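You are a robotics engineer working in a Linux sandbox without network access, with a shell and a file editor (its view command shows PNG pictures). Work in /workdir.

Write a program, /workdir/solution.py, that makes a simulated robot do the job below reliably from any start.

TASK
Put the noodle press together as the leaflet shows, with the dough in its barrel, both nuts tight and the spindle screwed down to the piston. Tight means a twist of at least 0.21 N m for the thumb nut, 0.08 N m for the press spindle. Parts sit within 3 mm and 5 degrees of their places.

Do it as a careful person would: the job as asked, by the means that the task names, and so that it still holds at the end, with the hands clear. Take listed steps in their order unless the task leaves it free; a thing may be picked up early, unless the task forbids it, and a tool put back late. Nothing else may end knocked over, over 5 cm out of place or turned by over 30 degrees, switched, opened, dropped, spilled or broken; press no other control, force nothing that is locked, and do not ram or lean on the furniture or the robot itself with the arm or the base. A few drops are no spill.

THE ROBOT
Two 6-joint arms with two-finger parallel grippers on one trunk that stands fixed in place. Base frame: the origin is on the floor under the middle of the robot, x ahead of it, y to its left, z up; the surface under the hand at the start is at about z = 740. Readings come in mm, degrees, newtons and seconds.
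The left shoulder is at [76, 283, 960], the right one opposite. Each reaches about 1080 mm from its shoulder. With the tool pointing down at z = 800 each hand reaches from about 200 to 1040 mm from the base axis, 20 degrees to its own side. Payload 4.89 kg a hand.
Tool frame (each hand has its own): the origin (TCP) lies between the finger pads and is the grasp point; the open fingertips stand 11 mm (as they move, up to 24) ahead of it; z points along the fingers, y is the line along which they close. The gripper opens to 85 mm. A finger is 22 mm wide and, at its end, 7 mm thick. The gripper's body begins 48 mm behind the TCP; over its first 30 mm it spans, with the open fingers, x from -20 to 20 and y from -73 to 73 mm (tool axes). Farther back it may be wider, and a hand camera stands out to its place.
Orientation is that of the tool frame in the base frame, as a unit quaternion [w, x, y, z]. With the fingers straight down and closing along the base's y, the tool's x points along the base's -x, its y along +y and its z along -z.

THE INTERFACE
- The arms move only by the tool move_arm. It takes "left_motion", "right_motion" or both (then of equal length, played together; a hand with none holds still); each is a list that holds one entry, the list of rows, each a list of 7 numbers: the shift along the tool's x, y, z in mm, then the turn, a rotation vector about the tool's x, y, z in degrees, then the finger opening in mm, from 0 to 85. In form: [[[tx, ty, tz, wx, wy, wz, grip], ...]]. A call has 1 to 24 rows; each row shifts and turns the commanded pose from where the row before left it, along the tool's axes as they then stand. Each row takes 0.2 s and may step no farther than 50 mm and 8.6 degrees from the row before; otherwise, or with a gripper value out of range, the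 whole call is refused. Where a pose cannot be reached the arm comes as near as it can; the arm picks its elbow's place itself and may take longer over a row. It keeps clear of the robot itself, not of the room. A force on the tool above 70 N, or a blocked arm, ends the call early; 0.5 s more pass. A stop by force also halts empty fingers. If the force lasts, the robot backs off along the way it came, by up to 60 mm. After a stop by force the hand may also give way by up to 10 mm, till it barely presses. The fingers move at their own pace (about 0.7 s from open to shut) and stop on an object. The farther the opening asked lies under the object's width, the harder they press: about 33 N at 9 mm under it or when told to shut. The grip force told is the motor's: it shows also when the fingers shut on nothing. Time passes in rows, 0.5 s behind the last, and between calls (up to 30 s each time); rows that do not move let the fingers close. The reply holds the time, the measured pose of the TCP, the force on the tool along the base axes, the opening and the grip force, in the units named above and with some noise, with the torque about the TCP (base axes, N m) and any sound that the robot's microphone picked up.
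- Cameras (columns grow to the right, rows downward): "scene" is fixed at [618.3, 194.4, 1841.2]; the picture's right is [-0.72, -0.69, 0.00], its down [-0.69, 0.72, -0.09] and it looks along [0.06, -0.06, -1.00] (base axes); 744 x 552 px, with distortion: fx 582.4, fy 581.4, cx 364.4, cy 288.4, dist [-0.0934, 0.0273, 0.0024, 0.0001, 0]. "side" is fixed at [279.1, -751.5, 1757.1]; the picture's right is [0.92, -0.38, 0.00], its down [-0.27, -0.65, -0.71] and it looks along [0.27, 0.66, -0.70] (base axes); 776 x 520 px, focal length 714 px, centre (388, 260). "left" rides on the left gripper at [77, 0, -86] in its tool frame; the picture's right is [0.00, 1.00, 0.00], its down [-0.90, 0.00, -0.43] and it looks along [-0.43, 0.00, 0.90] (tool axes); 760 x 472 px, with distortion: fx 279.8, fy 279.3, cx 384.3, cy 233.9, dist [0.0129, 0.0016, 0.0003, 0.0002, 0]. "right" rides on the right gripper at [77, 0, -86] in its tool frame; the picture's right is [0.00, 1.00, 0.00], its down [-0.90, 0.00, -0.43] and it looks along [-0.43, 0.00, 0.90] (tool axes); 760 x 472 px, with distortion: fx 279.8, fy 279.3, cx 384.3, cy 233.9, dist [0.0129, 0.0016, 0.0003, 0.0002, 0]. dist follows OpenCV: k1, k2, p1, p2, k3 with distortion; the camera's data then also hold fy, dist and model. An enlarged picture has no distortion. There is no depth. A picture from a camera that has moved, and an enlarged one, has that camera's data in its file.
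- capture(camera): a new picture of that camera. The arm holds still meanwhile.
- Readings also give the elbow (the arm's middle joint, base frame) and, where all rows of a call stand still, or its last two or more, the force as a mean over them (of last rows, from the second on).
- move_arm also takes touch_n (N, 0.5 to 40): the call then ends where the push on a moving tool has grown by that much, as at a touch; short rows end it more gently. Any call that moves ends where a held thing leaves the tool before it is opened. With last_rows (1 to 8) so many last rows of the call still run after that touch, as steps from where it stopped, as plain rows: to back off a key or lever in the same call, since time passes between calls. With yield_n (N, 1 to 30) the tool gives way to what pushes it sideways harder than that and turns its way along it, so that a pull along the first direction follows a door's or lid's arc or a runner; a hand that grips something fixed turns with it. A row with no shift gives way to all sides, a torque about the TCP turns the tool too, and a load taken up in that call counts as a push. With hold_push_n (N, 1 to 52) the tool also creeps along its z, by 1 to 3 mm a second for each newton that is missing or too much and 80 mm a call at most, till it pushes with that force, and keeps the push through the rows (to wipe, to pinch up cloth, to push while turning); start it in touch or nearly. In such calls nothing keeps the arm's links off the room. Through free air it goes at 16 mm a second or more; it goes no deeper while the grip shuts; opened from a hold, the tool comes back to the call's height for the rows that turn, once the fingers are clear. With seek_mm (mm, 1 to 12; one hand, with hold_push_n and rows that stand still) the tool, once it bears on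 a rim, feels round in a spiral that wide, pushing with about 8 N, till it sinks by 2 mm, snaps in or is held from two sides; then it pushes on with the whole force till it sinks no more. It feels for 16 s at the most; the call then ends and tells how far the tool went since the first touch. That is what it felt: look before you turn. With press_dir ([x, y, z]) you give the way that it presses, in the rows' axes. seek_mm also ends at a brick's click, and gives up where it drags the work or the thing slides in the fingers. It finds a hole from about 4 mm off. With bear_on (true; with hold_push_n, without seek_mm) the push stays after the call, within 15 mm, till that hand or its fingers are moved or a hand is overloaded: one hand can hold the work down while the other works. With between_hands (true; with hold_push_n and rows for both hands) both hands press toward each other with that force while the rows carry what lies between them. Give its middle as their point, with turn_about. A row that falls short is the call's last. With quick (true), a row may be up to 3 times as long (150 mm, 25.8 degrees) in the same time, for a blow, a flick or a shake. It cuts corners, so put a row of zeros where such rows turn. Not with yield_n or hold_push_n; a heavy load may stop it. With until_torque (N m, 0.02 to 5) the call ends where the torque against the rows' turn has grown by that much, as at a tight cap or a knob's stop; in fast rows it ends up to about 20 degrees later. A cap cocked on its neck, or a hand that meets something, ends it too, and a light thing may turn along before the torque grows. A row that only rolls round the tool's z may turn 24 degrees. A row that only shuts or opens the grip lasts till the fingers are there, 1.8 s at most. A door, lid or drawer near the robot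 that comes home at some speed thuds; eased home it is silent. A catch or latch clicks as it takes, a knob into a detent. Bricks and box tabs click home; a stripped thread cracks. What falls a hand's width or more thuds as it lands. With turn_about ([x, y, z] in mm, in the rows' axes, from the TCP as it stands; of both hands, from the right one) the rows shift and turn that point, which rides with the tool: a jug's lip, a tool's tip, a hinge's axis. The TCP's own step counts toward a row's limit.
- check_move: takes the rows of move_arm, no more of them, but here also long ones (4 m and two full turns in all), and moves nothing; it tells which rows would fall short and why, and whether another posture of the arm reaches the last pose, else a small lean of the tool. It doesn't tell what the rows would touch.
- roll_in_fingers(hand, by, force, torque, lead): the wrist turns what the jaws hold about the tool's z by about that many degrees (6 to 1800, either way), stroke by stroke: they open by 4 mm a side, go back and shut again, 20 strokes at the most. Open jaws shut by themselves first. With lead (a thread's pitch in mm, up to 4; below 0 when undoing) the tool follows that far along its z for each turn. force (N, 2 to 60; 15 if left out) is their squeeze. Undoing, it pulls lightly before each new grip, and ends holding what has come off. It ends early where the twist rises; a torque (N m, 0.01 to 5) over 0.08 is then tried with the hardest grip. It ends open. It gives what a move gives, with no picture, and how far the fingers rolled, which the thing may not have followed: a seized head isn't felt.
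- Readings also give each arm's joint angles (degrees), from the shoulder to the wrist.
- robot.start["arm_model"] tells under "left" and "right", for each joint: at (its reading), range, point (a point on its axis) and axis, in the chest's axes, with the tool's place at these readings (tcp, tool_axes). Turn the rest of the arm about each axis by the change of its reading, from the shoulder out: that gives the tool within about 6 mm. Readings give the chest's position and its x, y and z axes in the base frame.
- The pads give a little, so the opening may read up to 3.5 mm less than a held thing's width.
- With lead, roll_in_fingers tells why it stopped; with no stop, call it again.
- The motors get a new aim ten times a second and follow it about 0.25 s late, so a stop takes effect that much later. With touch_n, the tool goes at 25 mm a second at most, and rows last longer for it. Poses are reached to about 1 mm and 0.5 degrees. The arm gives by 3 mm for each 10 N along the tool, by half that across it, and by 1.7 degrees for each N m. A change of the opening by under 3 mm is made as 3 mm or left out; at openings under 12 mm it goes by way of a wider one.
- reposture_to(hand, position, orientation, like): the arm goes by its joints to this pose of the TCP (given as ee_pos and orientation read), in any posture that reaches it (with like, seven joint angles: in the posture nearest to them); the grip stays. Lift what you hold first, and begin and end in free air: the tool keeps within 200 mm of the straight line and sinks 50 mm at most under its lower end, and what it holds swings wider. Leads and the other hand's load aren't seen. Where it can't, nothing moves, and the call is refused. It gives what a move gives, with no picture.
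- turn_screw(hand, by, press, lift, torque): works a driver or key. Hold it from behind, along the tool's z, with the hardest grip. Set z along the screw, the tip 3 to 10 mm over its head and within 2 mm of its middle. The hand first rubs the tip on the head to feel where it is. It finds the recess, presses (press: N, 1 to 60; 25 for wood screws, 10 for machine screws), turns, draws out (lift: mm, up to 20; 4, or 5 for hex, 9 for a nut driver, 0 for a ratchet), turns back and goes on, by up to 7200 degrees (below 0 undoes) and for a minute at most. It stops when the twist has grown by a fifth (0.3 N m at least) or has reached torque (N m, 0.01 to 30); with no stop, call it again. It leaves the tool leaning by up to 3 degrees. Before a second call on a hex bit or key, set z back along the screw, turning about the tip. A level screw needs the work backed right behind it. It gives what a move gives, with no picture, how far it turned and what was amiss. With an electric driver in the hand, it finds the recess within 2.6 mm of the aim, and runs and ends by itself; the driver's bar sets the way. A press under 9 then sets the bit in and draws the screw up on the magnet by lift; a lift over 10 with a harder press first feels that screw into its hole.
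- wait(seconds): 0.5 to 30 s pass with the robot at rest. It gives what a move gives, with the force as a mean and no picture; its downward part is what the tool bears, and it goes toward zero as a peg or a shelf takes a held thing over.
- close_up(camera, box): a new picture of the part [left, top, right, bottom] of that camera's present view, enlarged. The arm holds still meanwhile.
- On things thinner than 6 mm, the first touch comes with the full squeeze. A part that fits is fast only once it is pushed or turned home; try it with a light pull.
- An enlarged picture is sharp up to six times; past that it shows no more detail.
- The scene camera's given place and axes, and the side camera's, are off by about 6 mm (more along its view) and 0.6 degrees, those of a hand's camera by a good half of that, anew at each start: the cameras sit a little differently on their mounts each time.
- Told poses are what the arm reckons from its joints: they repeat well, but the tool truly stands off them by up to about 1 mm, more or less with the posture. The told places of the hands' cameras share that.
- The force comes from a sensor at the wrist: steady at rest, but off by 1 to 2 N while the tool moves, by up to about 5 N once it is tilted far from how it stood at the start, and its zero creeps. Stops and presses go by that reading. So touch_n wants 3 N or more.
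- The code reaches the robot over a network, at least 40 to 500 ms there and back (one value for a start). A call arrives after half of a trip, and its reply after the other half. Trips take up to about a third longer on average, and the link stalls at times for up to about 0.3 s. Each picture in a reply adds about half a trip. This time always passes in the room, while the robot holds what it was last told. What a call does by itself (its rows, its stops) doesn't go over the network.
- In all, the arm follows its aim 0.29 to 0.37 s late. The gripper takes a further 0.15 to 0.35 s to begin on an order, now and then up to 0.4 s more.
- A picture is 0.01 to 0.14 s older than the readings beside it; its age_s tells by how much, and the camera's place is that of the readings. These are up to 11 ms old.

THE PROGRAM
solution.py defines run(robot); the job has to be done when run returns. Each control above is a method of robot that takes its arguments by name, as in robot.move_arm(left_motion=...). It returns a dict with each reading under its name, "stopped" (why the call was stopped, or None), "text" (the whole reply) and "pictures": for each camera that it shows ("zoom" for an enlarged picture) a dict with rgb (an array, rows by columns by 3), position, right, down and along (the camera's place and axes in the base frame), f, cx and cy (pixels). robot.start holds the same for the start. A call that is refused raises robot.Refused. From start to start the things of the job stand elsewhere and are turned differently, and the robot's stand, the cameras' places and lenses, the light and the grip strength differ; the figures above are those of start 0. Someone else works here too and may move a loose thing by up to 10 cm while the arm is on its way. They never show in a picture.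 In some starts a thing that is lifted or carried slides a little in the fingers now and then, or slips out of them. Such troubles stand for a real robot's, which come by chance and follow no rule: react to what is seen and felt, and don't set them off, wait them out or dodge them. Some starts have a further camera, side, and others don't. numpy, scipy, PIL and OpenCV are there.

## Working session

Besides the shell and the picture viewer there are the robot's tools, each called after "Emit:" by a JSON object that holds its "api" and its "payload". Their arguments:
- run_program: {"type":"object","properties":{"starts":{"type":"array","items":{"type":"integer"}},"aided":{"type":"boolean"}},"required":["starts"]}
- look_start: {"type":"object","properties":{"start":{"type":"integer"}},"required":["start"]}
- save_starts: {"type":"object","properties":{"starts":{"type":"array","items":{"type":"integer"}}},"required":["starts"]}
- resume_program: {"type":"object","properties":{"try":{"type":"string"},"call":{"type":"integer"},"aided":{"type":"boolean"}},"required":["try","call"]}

Start 0 reads:
t: 0.0
left_ee_pos: [627.5, 351.3, 987.6]
left_orientation: [0.001, 0.0, 1.0, 0.0]
left_wrist_force: [0.0, 0.0, 0.0]
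left_moment: [0.0, 0.0, 0.0]
left_grip_width: 85.1
left_gripper_force: 0.0
left_joint angles: [-6.7, 12.4, 0.0, 99.4, 111.9, 90.0, -6.7]
left_elbow: [152.0, 424.0, 1375.1]
right_ee_pos: [543.1, -137.6, 1022.8]
right_orientation: [0.0, -0.001, 1.0, 0.001]
right_wrist_force: [0.0, 0.0, 0.0]
right_moment: [0.0, 0.0, 0.0]
right_grip_width: 85.1
right_gripper_force: 0.1
right_joint angles: [16.4, 9.2, 0.0, 97.8, 107.1, 89.9, 16.3]
right_elbow: [122.9, -394.3, 1379.0]
chest position: [-0.1, -0.0, 959.8]
chest axes: [[1.0, 0.0, 0.0], [0.0, 1.0, 0.0], [0.0, 0.0, 1.0]]
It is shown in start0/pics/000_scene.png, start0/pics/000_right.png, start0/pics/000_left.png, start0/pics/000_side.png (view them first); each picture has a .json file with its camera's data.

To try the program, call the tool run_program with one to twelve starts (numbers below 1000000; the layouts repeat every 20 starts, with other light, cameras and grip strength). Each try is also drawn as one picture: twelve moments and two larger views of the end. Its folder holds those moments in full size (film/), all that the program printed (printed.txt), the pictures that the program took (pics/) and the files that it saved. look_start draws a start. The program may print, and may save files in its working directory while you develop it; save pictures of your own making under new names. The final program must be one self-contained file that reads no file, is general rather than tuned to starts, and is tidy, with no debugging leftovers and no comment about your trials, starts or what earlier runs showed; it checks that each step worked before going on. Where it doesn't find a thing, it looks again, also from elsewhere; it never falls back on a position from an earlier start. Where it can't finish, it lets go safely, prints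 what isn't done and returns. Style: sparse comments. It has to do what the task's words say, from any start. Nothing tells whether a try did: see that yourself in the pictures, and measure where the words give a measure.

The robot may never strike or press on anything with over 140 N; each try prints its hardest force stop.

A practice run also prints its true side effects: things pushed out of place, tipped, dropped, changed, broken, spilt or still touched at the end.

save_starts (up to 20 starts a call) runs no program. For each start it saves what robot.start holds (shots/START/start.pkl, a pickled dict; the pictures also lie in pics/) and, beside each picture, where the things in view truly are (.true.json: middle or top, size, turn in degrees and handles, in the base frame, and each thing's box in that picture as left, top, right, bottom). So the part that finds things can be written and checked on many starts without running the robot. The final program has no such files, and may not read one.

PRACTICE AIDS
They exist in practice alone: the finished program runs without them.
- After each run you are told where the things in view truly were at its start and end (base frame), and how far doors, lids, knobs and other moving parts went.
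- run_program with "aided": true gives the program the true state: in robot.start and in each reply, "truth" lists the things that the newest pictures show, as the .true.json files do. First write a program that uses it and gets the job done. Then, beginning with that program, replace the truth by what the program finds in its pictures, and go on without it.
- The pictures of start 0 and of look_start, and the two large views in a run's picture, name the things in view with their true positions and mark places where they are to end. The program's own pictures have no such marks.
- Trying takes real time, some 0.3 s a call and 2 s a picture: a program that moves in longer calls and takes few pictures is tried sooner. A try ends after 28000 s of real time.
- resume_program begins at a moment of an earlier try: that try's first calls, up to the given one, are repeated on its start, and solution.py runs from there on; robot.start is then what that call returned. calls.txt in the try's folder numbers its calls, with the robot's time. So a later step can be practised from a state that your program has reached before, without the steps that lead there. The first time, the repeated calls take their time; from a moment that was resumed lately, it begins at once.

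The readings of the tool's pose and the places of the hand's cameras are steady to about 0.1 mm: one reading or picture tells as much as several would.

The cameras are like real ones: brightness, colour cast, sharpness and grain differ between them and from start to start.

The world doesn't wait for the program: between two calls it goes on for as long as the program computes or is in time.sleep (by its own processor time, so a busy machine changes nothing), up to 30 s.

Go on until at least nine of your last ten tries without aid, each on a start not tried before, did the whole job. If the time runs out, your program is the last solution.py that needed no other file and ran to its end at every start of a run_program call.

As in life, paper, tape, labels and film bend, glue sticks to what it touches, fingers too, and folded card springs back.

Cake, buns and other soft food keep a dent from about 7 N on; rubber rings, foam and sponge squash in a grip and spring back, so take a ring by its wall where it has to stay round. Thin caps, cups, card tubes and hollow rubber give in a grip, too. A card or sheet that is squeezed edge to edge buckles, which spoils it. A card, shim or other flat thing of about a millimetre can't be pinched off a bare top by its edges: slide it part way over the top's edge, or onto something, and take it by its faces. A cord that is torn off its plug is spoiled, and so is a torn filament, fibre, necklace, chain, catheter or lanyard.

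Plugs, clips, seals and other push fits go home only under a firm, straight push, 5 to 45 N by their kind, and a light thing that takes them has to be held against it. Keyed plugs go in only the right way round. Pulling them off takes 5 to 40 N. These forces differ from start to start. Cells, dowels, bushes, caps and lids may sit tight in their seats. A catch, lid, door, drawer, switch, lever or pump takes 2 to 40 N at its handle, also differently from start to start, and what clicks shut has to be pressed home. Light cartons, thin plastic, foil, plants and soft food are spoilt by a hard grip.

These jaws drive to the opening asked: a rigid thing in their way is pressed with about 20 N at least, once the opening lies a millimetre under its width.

```bash
cd /workdir; ls -laR . | head -60; cat start0/pics/*.json | head -150; nproc; free -g
```

```text
.:
total 16
drwxr-xr-x  4 agent agent 4096 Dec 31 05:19 .
drwxr-xr-x 22 root  root  4096 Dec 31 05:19 ..
drwxr-xr-x  2 agent agent 4096 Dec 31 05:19 pics
drwxr-xr-x  3 agent agent 4096 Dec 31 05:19 start0

./pics:
total 8
drwxr-xr-x 2 agent agent 4096 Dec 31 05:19 .
drwxr-xr-x 4 agent agent 4096 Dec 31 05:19 ..

./start0:
total 12
drwxr-xr-x 3 agent agent 4096 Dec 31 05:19 .
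drwxr-xr-x 4 agent agent 4096 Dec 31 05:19 ..
drwxr-xr-x 2 agent agent 4096 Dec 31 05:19 pics

./start0/pics:
total 2052
drwxr-xr-x 2 agent agent   4096 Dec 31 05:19 .
drwxr-xr-x 3 agent agent   4096 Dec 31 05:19 ..
-rw-r--r-- 1 agent agent    271 Jan  1  1970 000_left.json
-rw-r--r-- 1 agent agent 471144 Jan  1  1970 000_left.png
-rw-r--r-- 1 agent agent    271 Jan  1  1970 000_right.json
-rw-r--r-- 1 agent agent 448105 Jan  1  1970 000_right.png
-rw-r--r-- 1 agent agent    275 Jan  1  1970 000_scene.json
-rw-r--r-- 1 agent agent 556410 Jan  1  1970 000_scene.png
-rw-r--r-- 1 agent agent    195 Jan  1  1970 000_side.json
-rw-r--r-- 1 agent agent 591863 Jan  1  1970 000_side.png
{"position": [549.7, 351.7, 1073.2], "right": [0.0006, 1.0, -0.0015], "down": [0.9021, 0.0001, 0.4317], "along": [0.4317, -0.0016, -0.9021], "f": 279.8, "cx": 384.3, "cy": 233.9, "fy": 279.3, "dist": [0.0129, 0.0016, 0.0003, 0.0002, 0], "model": "radial", "age_s": 0.038}{"position": [467.8, -138.1, 1108.8], "right": [-0.0022, 1.0, -0.0001], "down": [0.9021, 0.002, 0.4315], "along": [0.4315, 0.0008, -0.9021], "f": 279.8, "cx": 384.3, "cy": 233.9, "fy": 279.3, "dist": [0.0129, 0.0016, 0.0003, 0.0002, 0], "model": "radial", "age_s": 0.047}{"position": [618.3, 194.4, 1841.2], "right": [-0.7203, -0.6937, 0.0], "down": [-0.6909, 0.7175, -0.0888], "along": [0.0616, -0.0639, -0.9961], "f": 582.4, "cx": 364.4, "cy": 288.4, "fy": 581.4, "dist": [-0.0934, 0.0273, 0.0024, 0.0001, 0], "model": "radial", "age_s": 0.082}{"position": [279.1, -751.5, 1757.1], "right": [0.923, -0.3848, 0.0], "down": [-0.2693, -0.646, -0.7142], "along": [0.2748, 0.6592, -0.6999], "f": 714.3, "cx": 388.0, "cy": 260.0, "age_s": 0.123}2
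               total        used        free      shared  buff/cache   available
Mem:               3           0           3           0           0           3
Swap:              0           0           0
```

View /workdir/start0/pics/000_scene.png

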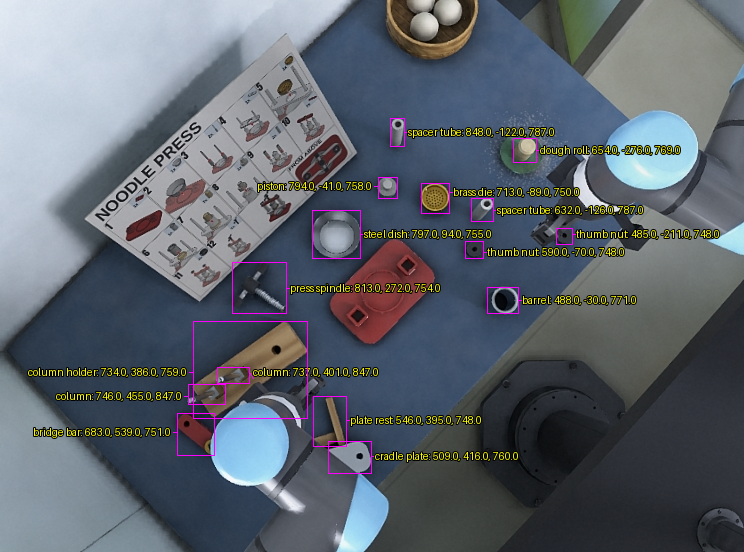

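View /workdir/start0/pics/000_right.png

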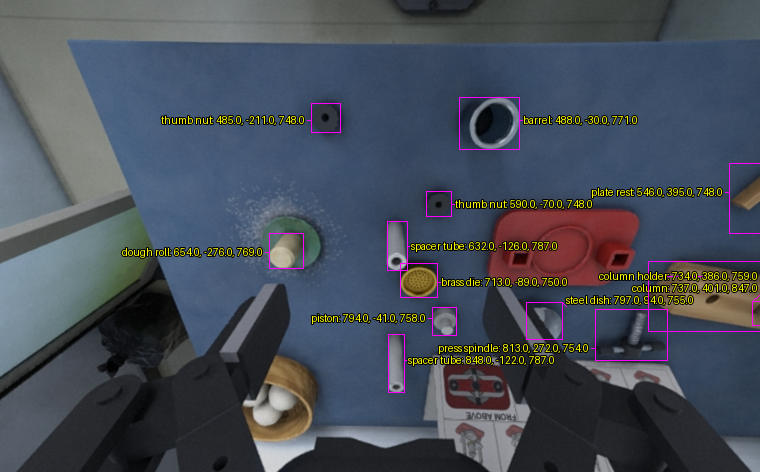

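View /workdir/start0/pics/000_left.png

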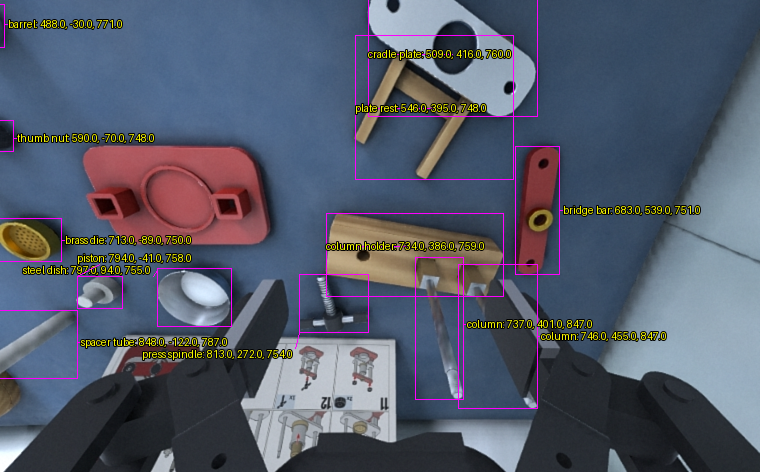

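View /workdir/start0/pics/000_side.png

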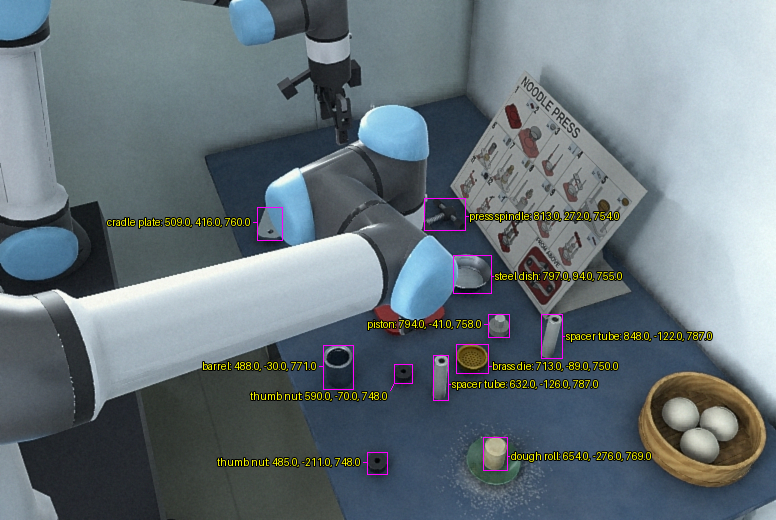

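Emit:
{"api": "save_starts", "payload": {"starts": [0,1,2,3,4,5,6,7,8,9,10,11,12,13,14,15,16,17,18,19]}}

```text
shots/0: start.pkl, pics/000_scene.true.json, pics/000_right.true.json, pics/000_left.true.json, pics/000_side.true.json
shots/1: start.pkl, pics/000_scene.true.json, pics/000_right.true.json, pics/000_left.true.json, pics/000_side.true.json
shots/2: start.pkl, pics/000_scene.true.json, pics/000_right.true.json, pics/000_left.true.json, pics/000_side.true.json
shots/3: start.pkl, pics/000_scene.true.json, pics/000_right.true.json, pics/000_left.true.json, pics/000_side.true.json
shots/4: start.pkl, pics/000_scene.true.json, pics/000_right.true.json, pics/000_left.true.json, pics/000_side.true.json
shots/5: start.pkl, pics/000_scene.true.json, pics/000_right.true.json, pics/000_left.true.json, pics/000_side.true.json
shots/6: start.pkl, pics/000_scene.true.json, pics/000_right.true.json, pics/000_left.true.json, pics/000_side.true.json
shots/7: start.pkl, pics/000_scene.true.json, pics/000_right.true.json, pics/000_left.true.json, pics/000_side.true.json
shots/8: start.pkl, pics/000_scene.true.json, pics/000_right.true.json, pics/000_left.true.json, pics/000_side.true.json
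shots/9: start.pkl, pics/000_scene.true.json, pics/000_right.true.json, pics/000_left.true.json, pics/000_side.true.json
shots/10: start.pkl, pics/000_scene.true.json, pics/000_right.true.json, pics/000_left.true.json, pics/000_side.true.json
shots/11: start.pkl, pics/000_scene.true.json, pics/000_right.true.json, pics/000_left.true.json, pics/000_side.true.json
shots/12: start.pkl, pics/000_scene.true.json, pics/000_right.true.json, pics/000_left.true.json, pics/000_side.true.json
shots/13: start.pkl, pics/000_scene.true.json, pics/000_right.true.json, pics/000_left.true.json, pics/000_side.true.json
shots/14: start.pkl, pics/000_scene.true.json, pics/000_right.true.json, pics/000_left.true.json, pics/000_side.true.json
shots/15: start.pkl, pics/000_scene.true.json, pics/000_right.true.json, pics/000_left.true.json, pics/000_side.true.json
shots/16: start.pkl, pics/000_scene.true.json, pics/000_right.true.json, pics/000_left.true.json, pics/000_side.true.json
shots/17: start.pkl, pics/000_scene.true.json, pics/000_right.true.json, pics/000_left.true.json, pics/000_side.true.json
shots/18: start.pkl, pics/000_scene.true.json, pics/000_right.true.json, pics/000_left.true.json, pics/000_side.true.json
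shots/19: start.pkl, pics/000_scene.true.json, pics/000_right.true.json, pics/000_left.true.json, pics/000_side.true.json
```

```bash
cd /workdir; ls shots/0 shots/0/pics; cat shots/0/pics/000_scene.true.json; echo; python3 -c "
import pickle
d=pickle.load(open('shots/0/start.pkl','rb'))
for k,v in d.items():
    if k=='pictures':
        for c,p in v.items(): print(c,{a:(b if a!='rgb' else b.shape) for a,b in p.items()})
    else: print(k,':',v)
"; python3 -c "import cv2,scipy,numpy,sys;print(cv2.__version__,scipy.__version__,numpy.__version__,sys.version)"; pip list 2>/dev/null; which gcc g++ cc
```

```text
shots/0:
pics
start.pkl

shots/0/pics:
000_left.json
000_left.png
000_left.true.json
000_right.json
000_right.png
000_right.true.json
000_scene.json
000_scene.png
000_scene.true.json
000_side.json
000_side.png
000_side.true.json
{"time_s": 0.0, "things": [{"name": "steel dish", "centre": [797.0, 94.0, 755.0], "size": [92.0, 90.0, 29.0], "yaw": 168.0, "tilt": 0, "foot_top_z": [740.0, 769.0], "box": [312, 210, 360, 258]}, {"name": "column", "centre": [746.0, 455.0, 847.0], "size": [18.0, 18.0, 198.0], "yaw": -100.0, "tilt": 0, "foot_top_z": [748.0, 946.0], "box": [188, 384, 225, 404]}, {"name": "spacer tube", "centre": [848.0, -122.0, 787.0], "size": [22.0, 22.0, 94.0], "yaw": -63.0, "tilt": 0, "foot_top_z": [740.0, 834.0], "box": [390, 118, 404, 146]}, {"name": "column", "centre": [737.0, 401.0, 847.0], "size": [18.0, 18.0, 198.0], "yaw": -100.0, "tilt": 0, "foot_top_z": [748.0, 946.0], "box": [217, 367, 249, 383]}, {"name": "spacer tube", "centre": [632.0, -126.0, 787.0], "size": [22.0, 22.0, 94.0], "yaw": -78.0, "tilt": 0, "foot_top_z": [740.0, 834.0], "box": [471, 198, 493, 221]}, {"name": "cradle plate", "centre": [509.0, 416.0, 760.0], "size": [168.0, 56.0, 8.0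], "yaw": -119.0, "tilt": 0, "foot_top_z": [756.0, 764.0], "box": [328, 441, 371, 473]}, {"name": "bridge bar", "centre": [683.0, 539.0, 751.0], "size": [168.0, 32.0, 22.0], "yaw": 7.0, "tilt": 0, "foot_top_z": [740.0, 762.0], "box": [177, 413, 214, 455]}, {"name": "brass die", "centre": [713.0, -89.0, 750.0], "size": [54.0, 54.0, 21.0], "yaw": -158.0, "tilt": 0, "foot_top_z": [740.0, 761.0], "box": [421, 183, 449, 213]}, {"name": "barrel", "centre": [488.0, -30.0, 771.0], "size": [49.0, 49.0, 62.0], "yaw": 128.0, "tilt": 0, "foot_top_z": [740.0, 802.0], "box": [487, 287, 518, 313]}, {"name": "dough roll", "centre": [654.0, -276.0, 769.0], "size": [33.0, 33.0, 50.0], "yaw": -123.0, "tilt": 0, "foot_top_z": [744.0, 794.0], "box": [513, 138, 536, 162]}, {"name": "piston", "centre": [794.0, -41.0, 758.0], "size": [37.0, 37.0, 36.0], "yaw": 38.0, "tilt": 0, "foot_top_z": [740.0, 776.0], "box": [378, 177, 397, 198]}, {"name": "thumb nut", "centre": [590.0, -70.0, 748.0], "size": [30.0, 30.0, 17.0], "yaw": -113.0, "tilt": 0, "foot_top_z": [740.0, 757.0], "box": [465, 241, 483, 258]}, {"name": "thumb nut", "centre": [485.0, -211.0, 748.0], "size": [30.0, 30.0, 17.0], "yaw": 57.0, "tilt": 0, "foot_top_z": [740.0, 757.0], "box": [556, 228, 572, 244]}, {"name": "press spindle", "centre": [813.0, 272.0, 754.0], "size": [28.0, 115.0, 92.0], "yaw": -172.0, "tilt": 90, "foot_top_z": [740.0, 768.0], "box": [232, 262, 286, 313]}, {"name": "column holder", "centre": [734.0, 386.0, 759.0], "size": [210.0, 70.0, 38.0], "yaw": -100.0, "tilt": 0, "foot_top_z": [740.0, 778.0], "box": [193, 321, 307, 418]}, {"name": "plate rest", "centre": [546.0, 395.0, 748.0], "size": [92.0, 150.0, 16.0], "yaw": -119.0, "tilt": 0, "foot_top_z": [740.0, 756.0], "box": [313, 396, 346, 446]}]}
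stopped : None
text : t: 0.0
left_ee_pos: [627.5, 351.3, 987.6]
left_orientation: [0.001, 0.0, 1.0, 0.0]
left_wrist_force: [0.0, 0.0, 0.0]
left_moment: [0.0, 0.0, 0.0]
left_grip_width: 85.1
left_gripper_force: 0.0
left_joint angles: [-6.7, 12.4, 0.0, 99.4, 111.9, 90.0, -6.7]
left_elbow: [152.0, 424.0, 1375.1]
right_ee_pos: [543.1, -137.6, 1022.8]
right_orientation: [0.0, -0.001, 1.0, 0.001]
right_wrist_force: [0.0, 0.0, 0.0]
right_moment: [0.0, 0.0, 0.0]
right_grip_width: 85.1
right_gripper_force: 0.1
right_joint angles: [16.4, 9.2, 0.0, 97.8, 107.1, 89.9, 16.3]
right_elbow: [122.9, -394.3, 1379.0]
chest position: [-0.1, -0.0, 959.8]
chest axes: [[1.0, 0.0, 0.0], [0.0, 1.0, 0.0], [0.0, 0.0, 1.0]]
t : 0.0
left_ee_pos : [627.5, 351.3, 987.6]
left_orientation : [0.001, 0.0, 1.0, 0.0]
left_wrist_force : [0.0, 0.0, 0.0]
left_moment : [0.0, 0.0, 0.0]
left_grip_width : 85.1
left_gripper_force : 0.0
left_joint angles : [-6.7, 12.4, 0.0, 99.4, 111.9, 90.0, -6.7]
left_elbow : [152.0, 424.0, 1375.1]
right_ee_pos : [543.1, -137.6, 1022.8]
right_orientation : [0.0, -0.001, 1.0, 0.001]
right_wrist_force : [0.0, 0.0, 0.0]
right_moment : [0.0, 0.0, 0.0]
right_grip_width : 85.1
right_gripper_force : 0.1
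right_joint angles : [16.4, 9.2, 0.0, 97.8, 107.1, 89.9, 16.3]
right_elbow : [122.9, -394.3, 1379.0]
chest position : [-0.1, -0.0, 959.8]
chest axes : [[1.0, 0.0, 0.0], [0.0, 1.0, 0.0], [0.0, 0.0, 1.0]]
scene {'position': array([ 618.3,  194.4, 1841.2]), 'right': array([-0.7203, -0.6937,  0.    ]), 'down': array([-0.6909,  0.7175, -0.0888]), 'along': array([ 0.0616, -0.0639, -0.9961]), 'f': 582.4, 'cx': 364.4, 'cy': 288.4, 'fy': 581.4, 'dist': array([-0.0934,  0.0273,  0.0024,  0.0001,  0.    ]), 'model': 'radial', 'age_s': 0.082, 'rgb': (552, 744, 3)}
right {'position': array([ 467.8, -138.1, 1108.8]), 'right': array([-2.2e-03,  1.0e+00, -1.0e-04]), 'down': array([0.9021, 0.002 , 0.4315]), 'along': array([ 4.315e-01,  8.000e-04, -9.021e-01]), 'f': 279.8, 'cx': 384.3, 'cy': 233.9, 'fy': 279.3, 'dist': array([0.0129, 0.0016, 0.0003, 0.0002, 0.    ]), 'model': 'radial', 'age_s': 0.047, 'rgb': (472, 760, 3)}
left {'position': array([ 549.7,  351.7, 1073.2]), 'right': array([ 6.0e-04,  1.0e+00, -1.5e-03]), 'down': array([9.021e-01, 1.000e-04, 4.317e-01]), 'along': array([ 0.4317, -0.0016, -0.9021]), 'f': 279.8, 'cx': 384.3, 'cy': 233.9, 'fy': 279.3, 'dist': array([0.0129, 0.0016, 0.0003, 0.0002, 0.    ]), 'model': 'radial', 'age_s': 0.038, 'rgb': (472, 760, 3)}
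side {'position': array([ 279.1, -751.5, 1757.1]), 'right': array([ 0.923 , -0.3848,  0.    ]), 'down': array([-0.2693, -0.646 , -0.7142]), 'along': array([ 0.2748,  0.6592, -0.6999]), 'f': 714.3, 'cx': 388.0, 'cy': 260.0, 'age_s': 0.123, 'rgb': (520, 776, 3)}
arm_model : {'left': {'at': [-6.66, 12.43, 0.0, 99.37, 111.85, 89.98, -6.69], 'range': [[-170.0, 170.0], [-95.0, 112.0], [0.0, 0.0], [2.0, 164.0], [-66.0, 273.0], [-170.0, 170.0], [-175.0, 175.0]], 'point': [[60.0, 420.0, 0.0], [76.0, 282.9, 0.0], [76.0, 282.9, 0.0], [151.7, 423.7, 415.0], [513.2, 465.9, 269.5], [527.9, 339.8, 269.5], [627.4, 351.3, 169.6]], 'axis': [[0.0, 0.0, -1.0], [-0.116, 0.9932, 0.0], [0.0, 0.0, 0.0], [-0.116, 0.9932, 0.0], [0.116, -0.9932, 0.0], [0.9932, 0.116, 0.0009], [-0.0009, 0.0003, 1.0]], 'slides': [False, False, False, False, False, False, False], 'tcp': [627.5, 351.3, 27.5], 'tool_axes': [[-1.0, 0.0005, -0.0009], [0.0005, 1.0, -0.0003], [0.0009, -0.0003, -1.0]]}, 'right': {'at': [16.44, 9.24, 0.0, 97.76, 107.06, 89.95, 16.3], 'range': [[-170.0, 170.0], [-95.0, 112.0], [0.0, 0.0], [2.0, 164.0], [-66.0, 273.0], [-170.0, 170.0], [-175.0, 175.0]], 'point': [[60.0, -420.0, 0.0], [20.9, -287.6, 0.0], [20.9, -287.6, 0.0], [123.5, -394.0, 419.5], [483.0, -287.9, 304.9], [447.1, -166.1, 304.9], [543.1, -137.6, 205.0]], 'axis': [[0.0, 0.0, 1.0], [-0.2831, 0.9591, 0.0], [0.0, 0.0, 0.0], [-0.2831, 0.9591, 0.0], [0.2831, -0.9591, 0.0], [-0.9591, -0.2831, -0.001], [0.0007, 0.0012, -1.0]], 'slides': [False, False, False, False, False, False, False], 'tcp': [543.2, -137.5, 62.9], 'tool_axes': [[-1.0, -0.0025, -0.0007], [-0.0025, 1.0, 0.0012], [0.0007, 0.0012, -1.0]]}}
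4.12.0 1.16.1 2.3.5 3.13.15 (main, Aug  5 2026, 12:25:43) [GCC 15.3.0]which: no gcc in (/usr/local/sbin:/usr/local/bin:/usr/sbin:/usr/bin:/sbin:/bin)
which: no g++ in (/usr/local/sbin:/usr/local/bin:/usr/sbin:/usr/bin:/sbin:/bin)
which: no cc in (/usr/local/sbin:/usr/local/bin:/usr/sbin:/usr/bin:/sbin:/bin)
```

```bash
cd /workdir; mkdir -p view tools; cat > tools/mont.py <<'E'
import sys,cv2,numpy as np
def mont(files,out,cols=2,w=760):
    ims=[]
    for f in files:
        im=cv2.imread(f) if isinstance(f,str) else f
        s=w/im.shape[1]
        im=cv2.resize(im,None,fx=s,fy=s,interpolation=cv2.INTER_AREA if s<1 else cv2.INTER_CUBIC)
        if isinstance(f,str): cv2.putText(im,f[-40:],(4,14),0,0.45,(0,255,255),1)
        ims.append(im)
    h=max(i.shape[0] for i in ims)
    rows=(len(ims)+cols-1)//cols
    M=np.zeros((rows*h,cols*w,3),np.uint8)
    for k,i in enumerate(ims):
        M[k//cols*h:k//cols*h+i.shape[0],k%cols*w:k%cols*w+min(w,i.shape[1])]=i[:,:w]
    cv2.imwrite(out,M)
if __name__=='__main__':
    mont(sys.argv[4:],sys.argv[1],int(sys.argv[2]),int(sys.argv[3]))
E
python3 tools/mont.py view/a.png 3 640 shots/{1,2,3,4,5,6,7,8,9}/pics/000_scene.png
python3 tools/mont.py view/b.png 3 640 shots/{10,11,12,13,14,15,16,17,18,19}/pics/000_scene.png
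python3 - <<'E'
import json,glob,pickle
for s in range(20):
    T={}
    for f in glob.glob(f'shots/{s}/pics/*.true.json'):
        for t in json.load(open(f))['things']:
            T[(t['name'],tuple(t.get('centre',t.get('top',[]))))]=t
    d=pickle.load(open(f'shots/{s}/start.pkl','rb'))
    print('START',s,list(d['pictures']),d['left_ee_pos'],d['right_ee_pos'],d['chest position'],[ (p['rgb'].shape,p['f']) for p in d['pictures'].values()], d['pictures']['scene']['position'])
    if s<4:
      for k in sorted(T):
        t=T[k]; print('  ',{a:b for a,b in t.items() if a!='box'})
E
```

```text
START 0 ['scene', 'right', 'left', 'side'] [627.5, 351.3, 987.6] [543.1, -137.6, 1022.8] [-0.1, -0.0, 959.8] [((552, 744, 3), 582.4), ((472, 760, 3), 279.8), ((472, 760, 3), 279.8), ((520, 776, 3), 714.3)] [ 618.3  194.4 1841.2]
   {'name': 'barrel', 'centre': [488.0, -30.0, 771.0], 'size': [49.0, 49.0, 62.0], 'yaw': 128.0, 'tilt': 0, 'foot_top_z': [740.0, 802.0]}
   {'name': 'brass die', 'centre': [713.0, -89.0, 750.0], 'size': [54.0, 54.0, 21.0], 'yaw': -158.0, 'tilt': 0, 'foot_top_z': [740.0, 761.0]}
   {'name': 'bridge bar', 'centre': [683.0, 539.0, 751.0], 'size': [168.0, 32.0, 22.0], 'yaw': 7.0, 'tilt': 0, 'foot_top_z': [740.0, 762.0]}
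   {'name': 'column', 'centre': [737.0, 401.0, 847.0], 'size': [18.0, 18.0, 198.0], 'yaw': -100.0, 'tilt': 0, 'foot_top_z': [748.0, 946.0]}
   {'name': 'column', 'centre': [746.0, 455.0, 847.0], 'size': [18.0, 18.0, 198.0], 'yaw': -100.0, 'tilt': 0, 'foot_top_z': [748.0, 946.0]}
   {'name': 'column holder', 'centre': [734.0, 386.0, 759.0], 'size': [210.0, 70.0, 38.0], 'yaw': -100.0, 'tilt': 0, 'foot_top_z': [740.0, 778.0]}
   {'name': 'cradle plate', 'centre': [509.0, 416.0, 760.0], 'size': [168.0, 56.0, 8.0], 'yaw': -119.0, 'tilt': 0, 'foot_top_z': [756.0, 764.0]}
   {'name': 'dough roll', 'centre': [654.0, -276.0, 769.0], 'size': [33.0, 33.0, 50.0], 'yaw': -123.0, 'tilt': 0, 'foot_top_z': [744.0, 794.0]}
   {'name': 'piston', 'centre': [794.0, -41.0, 758.0], 'size': [37.0, 37.0, 36.0], 'yaw': 38.0, 'tilt': 0, 'foot_top_z': [740.0, 776.0]}
   {'name': 'plate rest', 'centre': [546.0, 395.0, 748.0], 'size': [92.0, 150.0, 16.0], 'yaw': -119.0, 'tilt': 0, 'foot_top_z': [740.0, 756.0]}
   {'name': 'press spindle', 'centre': [813.0, 272.0, 754.0], 'size': [28.0, 115.0, 92.0], 'yaw': -172.0, 'tilt': 90, 'foot_top_z': [740.0, 768.0]}
   {'name': 'spacer tube', 'centre': [632.0, -126.0, 787.0], 'size': [22.0, 22.0, 94.0], 'yaw': -78.0, 'tilt': 0, 'foot_top_z': [740.0, 834.0]}
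   {'name': 'spacer tube', 'centre': [848.0, -122.0, 787.0], 'size': [22.0, 22.0, 94.0], 'yaw': -63.0, 'tilt': 0, 'foot_top_z': [740.0, 834.0]}
   {'name': 'steel dish', 'centre': [797.0, 94.0, 755.0], 'size': [92.0, 90.0, 29.0], 'yaw': 168.0, 'tilt': 0, 'foot_top_z': [740.0, 769.0]}
   {'name': 'thumb nut', 'centre': [485.0, -211.0, 748.0], 'size': [30.0, 30.0, 17.0], 'yaw': 57.0, 'tilt': 0, 'foot_top_z': [740.0, 757.0]}
   {'name': 'thumb nut', 'centre': [590.0, -70.0, 748.0], 'size': [30.0, 30.0, 17.0], 'yaw': -113.0, 'tilt': 0, 'foot_top_z': [740.0, 757.0]}
START 1 ['scene', 'right', 'left', 'side'] [514.5, 324.9, 993.5] [673.8, -180.0, 1002.6] [0.1, -0.1, 960.1] [((552, 744, 3), 522.5), ((472, 760, 3), 279.8), ((472, 760, 3), 279.8), ((520, 776, 3), 665.6)] [ 373.8   82.2 1849.5]
   {'name': 'barrel', 'centre': [718.0, -2.0, 771.0], 'size': [49.0, 49.0, 62.0], 'yaw': -88.0, 'tilt': 0, 'foot_top_z': [740.0, 802.0]}
   {'name': 'brass die', 'centre': [536.0, 184.0, 750.0], 'size': [54.0, 54.0, 21.0], 'yaw': -140.0, 'tilt': 0, 'foot_top_z': [740.0, 761.0]}
   {'name': 'bridge bar', 'centre': [453.0, 436.0, 751.0], 'size': [168.0, 32.0, 22.0], 'yaw': -74.0, 'tilt': 0, 'foot_top_z': [740.0, 762.0]}
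   {'name': 'column', 'centre': [821.0, 439.0, 847.0], 'size': [18.0, 18.0, 198.0], 'yaw': -91.0, 'tilt': 0, 'foot_top_z': [748.0, 946.0]}
   {'name': 'column', 'centre': [822.0, 494.0, 847.0], 'size': [18.0, 18.0, 198.0], 'yaw': -91.0, 'tilt': 0, 'foot_top_z': [748.0, 946.0]}
   {'name': 'cradle plate', 'centre': [640.0, 462.0, 760.0], 'size': [168.0, 56.0, 8.0], 'yaw': -93.0, 'tilt': 0, 'foot_top_z': [756.0, 764.0]}
   {'name': 'dough roll', 'centre': [631.0, -204.0, 769.0], 'size': [33.0, 33.0, 50.0], 'yaw': -78.0, 'tilt': 0, 'foot_top_z': [744.0, 794.0]}
   {'name': 'piston', 'centre': [631.0, -55.0, 758.0], 'size': [37.0, 37.0, 36.0], 'yaw': -70.0, 'tilt': 0, 'foot_top_z': [740.0, 776.0]}
   {'name': 'plate rest', 'centre': [683.0, 460.0, 748.0], 'size': [92.0, 150.0, 16.0], 'yaw': -93.0, 'tilt': 0, 'foot_top_z': [740.0, 756.0]}
   {'name': 'press spindle', 'centre': [797.0, 184.0, 754.0], 'size': [28.0, 115.0, 92.0], 'yaw': -85.0, 'tilt': 90, 'foot_top_z': [740.0, 768.0]}
   {'name': 'saucer', 'centre': [631.0, -204.0, 746.0], 'size': [84.0, 82.0, 12.0], 'yaw': -78.0, 'tilt': 0, 'foot_top_z': [740.0, 752.0]}
   {'name': 'spacer tube', 'centre': [812.0, -100.0, 787.0], 'size': [22.0, 22.0, 94.0], 'yaw': -51.0, 'tilt': 0, 'foot_top_z': [740.0, 834.0]}
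   {'name': 'spacer tube', 'centre': [856.0, -147.0, 787.0], 'size': [22.0, 22.0, 94.0], 'yaw': -109.0, 'tilt': 0, 'foot_top_z': [740.0, 834.0]}
   {'name': 'steel dish', 'centre': [517.0, 16.0, 755.0], 'size': [92.0, 90.0, 29.0], 'yaw': -146.0, 'tilt': 0, 'foot_top_z': [740.0, 769.0]}
   {'name': 'thumb nut', 'centre': [501.0, -243.0, 748.0], 'size': [30.0, 30.0, 17.0], 'yaw': -20.0, 'tilt': 0, 'foot_top_z': [740.0, 757.0]}
   {'name': 'thumb nut', 'centre': [658.0, -325.0, 748.0], 'size': [30.0, 30.0, 17.0], 'yaw': 149.0, 'tilt': 0, 'foot_top_z': [740.0, 757.0]}
START 2 ['scene', 'right', 'left', 'side'] [569.5, 314.3, 1000.8] [603.8, -200.7, 1019.6] [0.2, -0.2, 959.9] [((552, 744, 3), 704.4), ((472, 760, 3), 279.8), ((472, 760, 3), 279.8), ((520, 776, 3), 530.3)] [ 247.5  180.4 2132. ]
   {'name': 'barrel', 'centre': [553.0, 148.0, 771.0], 'size': [49.0, 49.0, 62.0], 'yaw': -88.0, 'tilt': 0, 'foot_top_z': [740.0, 802.0]}
   {'name': 'brass die', 'centre': [825.0, -78.0, 750.0], 'size': [54.0, 54.0, 21.0], 'yaw': 170.0, 'tilt': 0, 'foot_top_z': [740.0, 761.0]}
   {'name': 'bridge bar', 'centre': [817.0, 175.0, 751.0], 'size': [168.0, 32.0, 22.0], 'yaw': 88.0, 'tilt': 0, 'foot_top_z': [740.0, 762.0]}
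   {'name': 'column', 'centre': [790.0, 395.0, 847.0], 'size': [18.0, 18.0, 198.0], 'yaw': -90.0, 'tilt': 0, 'foot_top_z': [748.0, 946.0]}
   {'name': 'column', 'centre': [790.0, 450.0, 847.0], 'size': [18.0, 18.0, 198.0], 'yaw': -90.0, 'tilt': 0, 'foot_top_z': [748.0, 946.0]}
   {'name': 'cradle plate', 'centre': [541.0, 331.0, 760.0], 'size': [168.0, 56.0, 8.0], 'yaw': -94.0, 'tilt': 0, 'foot_top_z': [756.0, 764.0]}
   {'name': 'dough roll', 'centre': [621.0, -258.0, 769.0], 'size': [33.0, 33.0, 50.0], 'yaw': -120.0, 'tilt': 0, 'foot_top_z': [744.0, 794.0]}
   {'name': 'piston', 'centre': [746.0, -161.0, 758.0], 'size': [37.0, 37.0, 36.0], 'yaw': 91.0, 'tilt': 0, 'foot_top_z': [740.0, 776.0]}
   {'name': 'plate rest', 'centre': [584.0, 328.0, 748.0], 'size': [92.0, 150.0, 16.0], 'yaw': -94.0, 'tilt': 0, 'foot_top_z': [740.0, 756.0]}
   {'name': 'press spindle', 'centre': [655.0, 519.0, 754.0], 'size': [28.0, 115.0, 92.0], 'yaw': 119.0, 'tilt': 90, 'foot_top_z': [740.0, 768.0]}
   {'name': 'saucer', 'centre': [621.0, -258.0, 746.0], 'size': [84.0, 82.0, 12.0], 'yaw': -120.0, 'tilt': 0, 'foot_top_z': [740.0, 752.0]}
   {'name': 'spacer tube', 'centre': [663.0, -80.0, 787.0], 'size': [22.0, 22.0, 94.0], 'yaw': -87.0, 'tilt': 0, 'foot_top_z': [740.0, 834.0]}
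   {'name': 'spacer tube', 'centre': [827.0, -228.0, 787.0], 'size': [22.0, 22.0, 94.0], 'yaw': -118.0, 'tilt': 0, 'foot_top_z': [740.0, 834.0]}
   {'name': 'steel dish', 'centre': [567.0, -116.0, 755.0], 'size': [92.0, 90.0, 29.0], 'yaw': -160.0, 'tilt': 0, 'foot_top_z': [740.0, 769.0]}
   {'name': 'thumb nut', 'centre': [522.0, -262.0, 748.0], 'size': [30.0, 30.0, 17.0], 'yaw': -91.0, 'tilt': 0, 'foot_top_z': [740.0, 757.0]}
   {'name': 'thumb nut', 'centre': [736.0, -32.0, 748.0], 'size': [30.0, 30.0, 17.0], 'yaw': 144.0, 'tilt': 0, 'foot_top_z': [740.0, 757.0]}
START 3 ['scene', 'right', 'left', 'side'] [629.2, 362.4, 1026.1] [651.1, -154.2, 1033.0] [0.1, 0.1, 960.0] [((552, 744, 3), 674.6), ((472, 760, 3), 279.8), ((472, 760, 3), 279.8), ((520, 776, 3), 671.4)] [ 897.   437.6 2193.7]
   {'name': 'barrel', 'centre': [479.0, -176.0, 771.0], 'size': [49.0, 49.0, 62.0], 'yaw': -101.0, 'tilt': 0, 'foot_top_z': [740.0, 802.0]}
   {'name': 'brass die', 'centre': [892.0, -175.0, 750.0], 'size': [54.0, 54.0, 21.0], 'yaw': -93.0, 'tilt': 0, 'foot_top_z': [740.0, 761.0]}
   {'name': 'bridge bar', 'centre': [584.0, 428.0, 767.0], 'size': [168.0, 32.0, 22.0], 'yaw': -88.0, 'tilt': 0, 'foot_top_z': [756.0, 778.0]}
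   {'name': 'column', 'centre': [767.0, 407.0, 847.0], 'size': [18.0, 18.0, 198.0], 'yaw': -90.0, 'tilt': 0, 'foot_top_z': [748.0, 946.0]}
   {'name': 'column', 'centre': [767.0, 462.0, 847.0], 'size': [18.0, 18.0, 198.0], 'yaw': -90.0, 'tilt': 0, 'foot_top_z': [748.0, 946.0]}
   {'name': 'cradle plate', 'centre': [491.0, 424.0, 760.0], 'size': [168.0, 56.0, 8.0], 'yaw': -88.0, 'tilt': 0, 'foot_top_z': [756.0, 764.0]}
   {'name': 'dough roll', 'centre': [634.0, -232.0, 769.0], 'size': [33.0, 33.0, 50.0], 'yaw': -61.0, 'tilt': 0, 'foot_top_z': [744.0, 794.0]}
   {'name': 'piston', 'centre': [788.0, 99.0, 758.0], 'size': [37.0, 37.0, 36.0], 'yaw': -136.0, 'tilt': 0, 'foot_top_z': [740.0, 776.0]}
   {'name': 'plate rest', 'centre': [534.0, 426.0, 748.0], 'size': [92.0, 150.0, 16.0], 'yaw': -88.0, 'tilt': 0, 'foot_top_z': [740.0, 756.0]}
   {'name': 'press spindle', 'centre': [647.0, 594.0, 754.0], 'size': [28.0, 115.0, 92.0], 'yaw': -108.0, 'tilt': 90, 'foot_top_z': [740.0, 768.0]}
   {'name': 'saucer', 'centre': [634.0, -232.0, 746.0], 'size': [84.0, 82.0, 12.0], 'yaw': -61.0, 'tilt': 0, 'foot_top_z': [740.0, 752.0]}
   {'name': 'spacer tube', 'centre': [624.0, -124.0, 787.0], 'size': [22.0, 22.0, 94.0], 'yaw': -93.0, 'tilt': 0, 'foot_top_z': [740.0, 834.0]}
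   {'name': 'spacer tube', 'centre': [817.0, -151.0, 787.0], 'size': [22.0, 22.0, 94.0], 'yaw': -99.0, 'tilt': 0, 'foot_top_z': [740.0, 834.0]}
   {'name': 'steel dish', 'centre': [736.0, -51.0, 755.0], 'size': [92.0, 90.0, 29.0], 'yaw': -78.0, 'tilt': 0, 'foot_top_z': [740.0, 769.0]}
   {'name': 'thumb nut', 'centre': [624.0, 18.0, 748.0], 'size': [30.0, 30.0, 17.0], 'yaw': 179.0, 'tilt': 0, 'foot_top_z': [740.0, 757.0]}
   {'name': 'thumb nut', 'centre': [748.0, -199.0, 748.0], 'size': [30.0, 30.0, 17.0], 'yaw': 88.0, 'tilt': 0, 'foot_top_z': [740.0, 757.0]}
START 4 ['scene', 'right', 'left', 'side'] [569.4, 173.8, 1026.4] [521.2, -206.6, 1041.2] [-0.2, -0.2, 960.2] [((552, 744, 3), 437.1), ((472, 760, 3), 279.8), ((472, 760, 3), 279.8), ((520, 776, 3), 714.3)] [ 711.5  234.  1811.2]
START 5 ['scene', 'right', 'left', 'side'] [503.0, 396.4, 1086.6] [550.5, -106.3, 1044.5] [-0.1, -0.1, 959.8] [((552, 744, 3), 513.7), ((472, 760, 3), 279.8), ((472, 760, 3), 279.8), ((520, 776, 3), 625.3)] [ 820.6  250.  1778.3]
START 6 ['scene', 'right', 'left', 'side'] [646.0, 275.5, 993.5] [621.8, -183.0, 1043.4] [0.1, -0.1, 959.9] [((552, 744, 3), 514.9), ((472, 760, 3), 279.8), ((472, 760, 3), 279.8), ((520, 776, 3), 666.3)] [ 599.4  205.  1840.6]
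START 7 ['scene', 'right', 'left', 'side'] [583.1, 354.0, 1002.4] [613.6, -71.9, 1020.9] [-0.0, 0.1, 960.0] [((552, 744, 3), 704.4), ((472, 760, 3), 279.8), ((472, 760, 3), 279.8), ((520, 776, 3), 714.3)] [ 738.7  130.6 2266.5]
START 8 ['scene', 'right', 'left', 'side'] [516.4, 345.5, 1017.5] [555.6, -71.8, 1078.9] [0.1, -0.0, 959.8] [((552, 744, 3), 587.4), ((472, 760, 3), 279.8), ((472, 760, 3), 279.8), ((520, 776, 3), 505.2)] [ 496.9  364.2 1825.8]
START 9 ['scene', 'right', 'left', 'side'] [579.7, 225.9, 1030.1] [566.7, -302.6, 1007.1] [0.1, -0.1, 960.1] [((552, 744, 3), 471.0), ((472, 760, 3), 279.8), ((472, 760, 3), 279.8), ((520, 776, 3), 552.4)] [ 553.1 -377.2 1801.6]
START 10 ['scene', 'right', 'left', 'side'] [537.5, 156.1, 1083.3] [528.3, -356.5, 1055.9] [-0.1, -0.1, 960.0] [((552, 744, 3), 538.4), ((472, 760, 3), 279.8), ((472, 760, 3), 279.8), ((520, 776, 3), 517.8)] [ 453.2 -180.4 1806.4]
START 11 ['scene', 'right', 'left', 'side'] [637.5, 376.0, 1081.8] [521.9, -204.2, 1058.9] [0.0, -0.0, 960.1] [((552, 744, 3), 582.9), ((472, 760, 3), 279.8), ((472, 760, 3), 279.8), ((520, 776, 3), 700.4)] [ 412.7   80.6 1826.1]
START 12 ['scene', 'right', 'left', 'side'] [689.1, 382.1, 1063.1] [554.6, -83.8, 1039.3] [0.1, 0.1, 960.0] [((552, 744, 3), 674.4), ((472, 760, 3), 279.8), ((472, 760, 3), 279.8), ((520, 776, 3), 537.0)] [ 210.8  273.1 1823.8]
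START 13 ['scene', 'right', 'left', 'side'] [547.6, 121.1, 1085.9] [480.7, -362.2, 1051.6] [0.0, -0.0, 960.0] [((552, 744, 3), 568.5), ((472, 760, 3), 279.8), ((472, 760, 3), 279.8), ((520, 776, 3), 714.3)] [ 648.3   13.3 1896.8]
START 14 ['scene', 'right', 'left', 'side'] [537.1, 276.8, 1076.7] [544.1, -133.9, 1022.4] [-0.1, 0.1, 960.1] [((552, 744, 3), 369.0), ((472, 760, 3), 279.8), ((472, 760, 3), 279.8), ((520, 776, 3), 714.3)] [ 615.6  -47.7 1802.7]
START 15 ['scene', 'right', 'left', 'side'] [640.9, 88.3, 1005.5] [531.9, -347.4, 1053.0] [0.2, 0.0, 959.9] [((552, 744, 3), 517.7), ((472, 760, 3), 279.8), ((472, 760, 3), 279.8), ((520, 776, 3), 512.3)] [ 118.7  -50.1 1749.2]
START 16 ['scene', 'right', 'left', 'side'] [628.3, 160.3, 1035.3] [704.2, -344.2, 1020.5] [0.3, 0.1, 960.0] [((552, 744, 3), 525.0), ((472, 760, 3), 279.8), ((472, 760, 3), 279.8), ((520, 776, 3), 692.8)] [ 484.9   78.8 1888.1]
START 17 ['scene', 'right', 'left', 'side'] [509.3, 235.1, 1041.0] [533.6, -170.5, 1074.6] [0.0, -0.2, 959.9] [((552, 744, 3), 517.4), ((472, 760, 3), 279.8), ((472, 760, 3), 279.8), ((520, 776, 3), 714.3)] [ 781.9  154.5 1788.6]
START 18 ['scene', 'right', 'left', 'side'] [554.5, 316.8, 1065.9] [582.1, -219.5, 1080.5] [-0.1, 0.0, 960.1] [((552, 744, 3), 590.9), ((472, 760, 3), 279.8), ((472, 760, 3), 279.8), ((520, 776, 3), 714.3)] [ 331.7   57.2 1873.6]
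START 19 ['scene', 'right', 'left', 'side'] [517.2, 382.6, 1007.6] [594.8, -114.6, 1019.6] [-0.1, -0.0, 960.0] [((552, 744, 3), 455.0), ((472, 760, 3), 279.8), ((472, 760, 3), 279.8), ((520, 776, 3), 714.3)] [ 341.7  186.5 1811.2]
```

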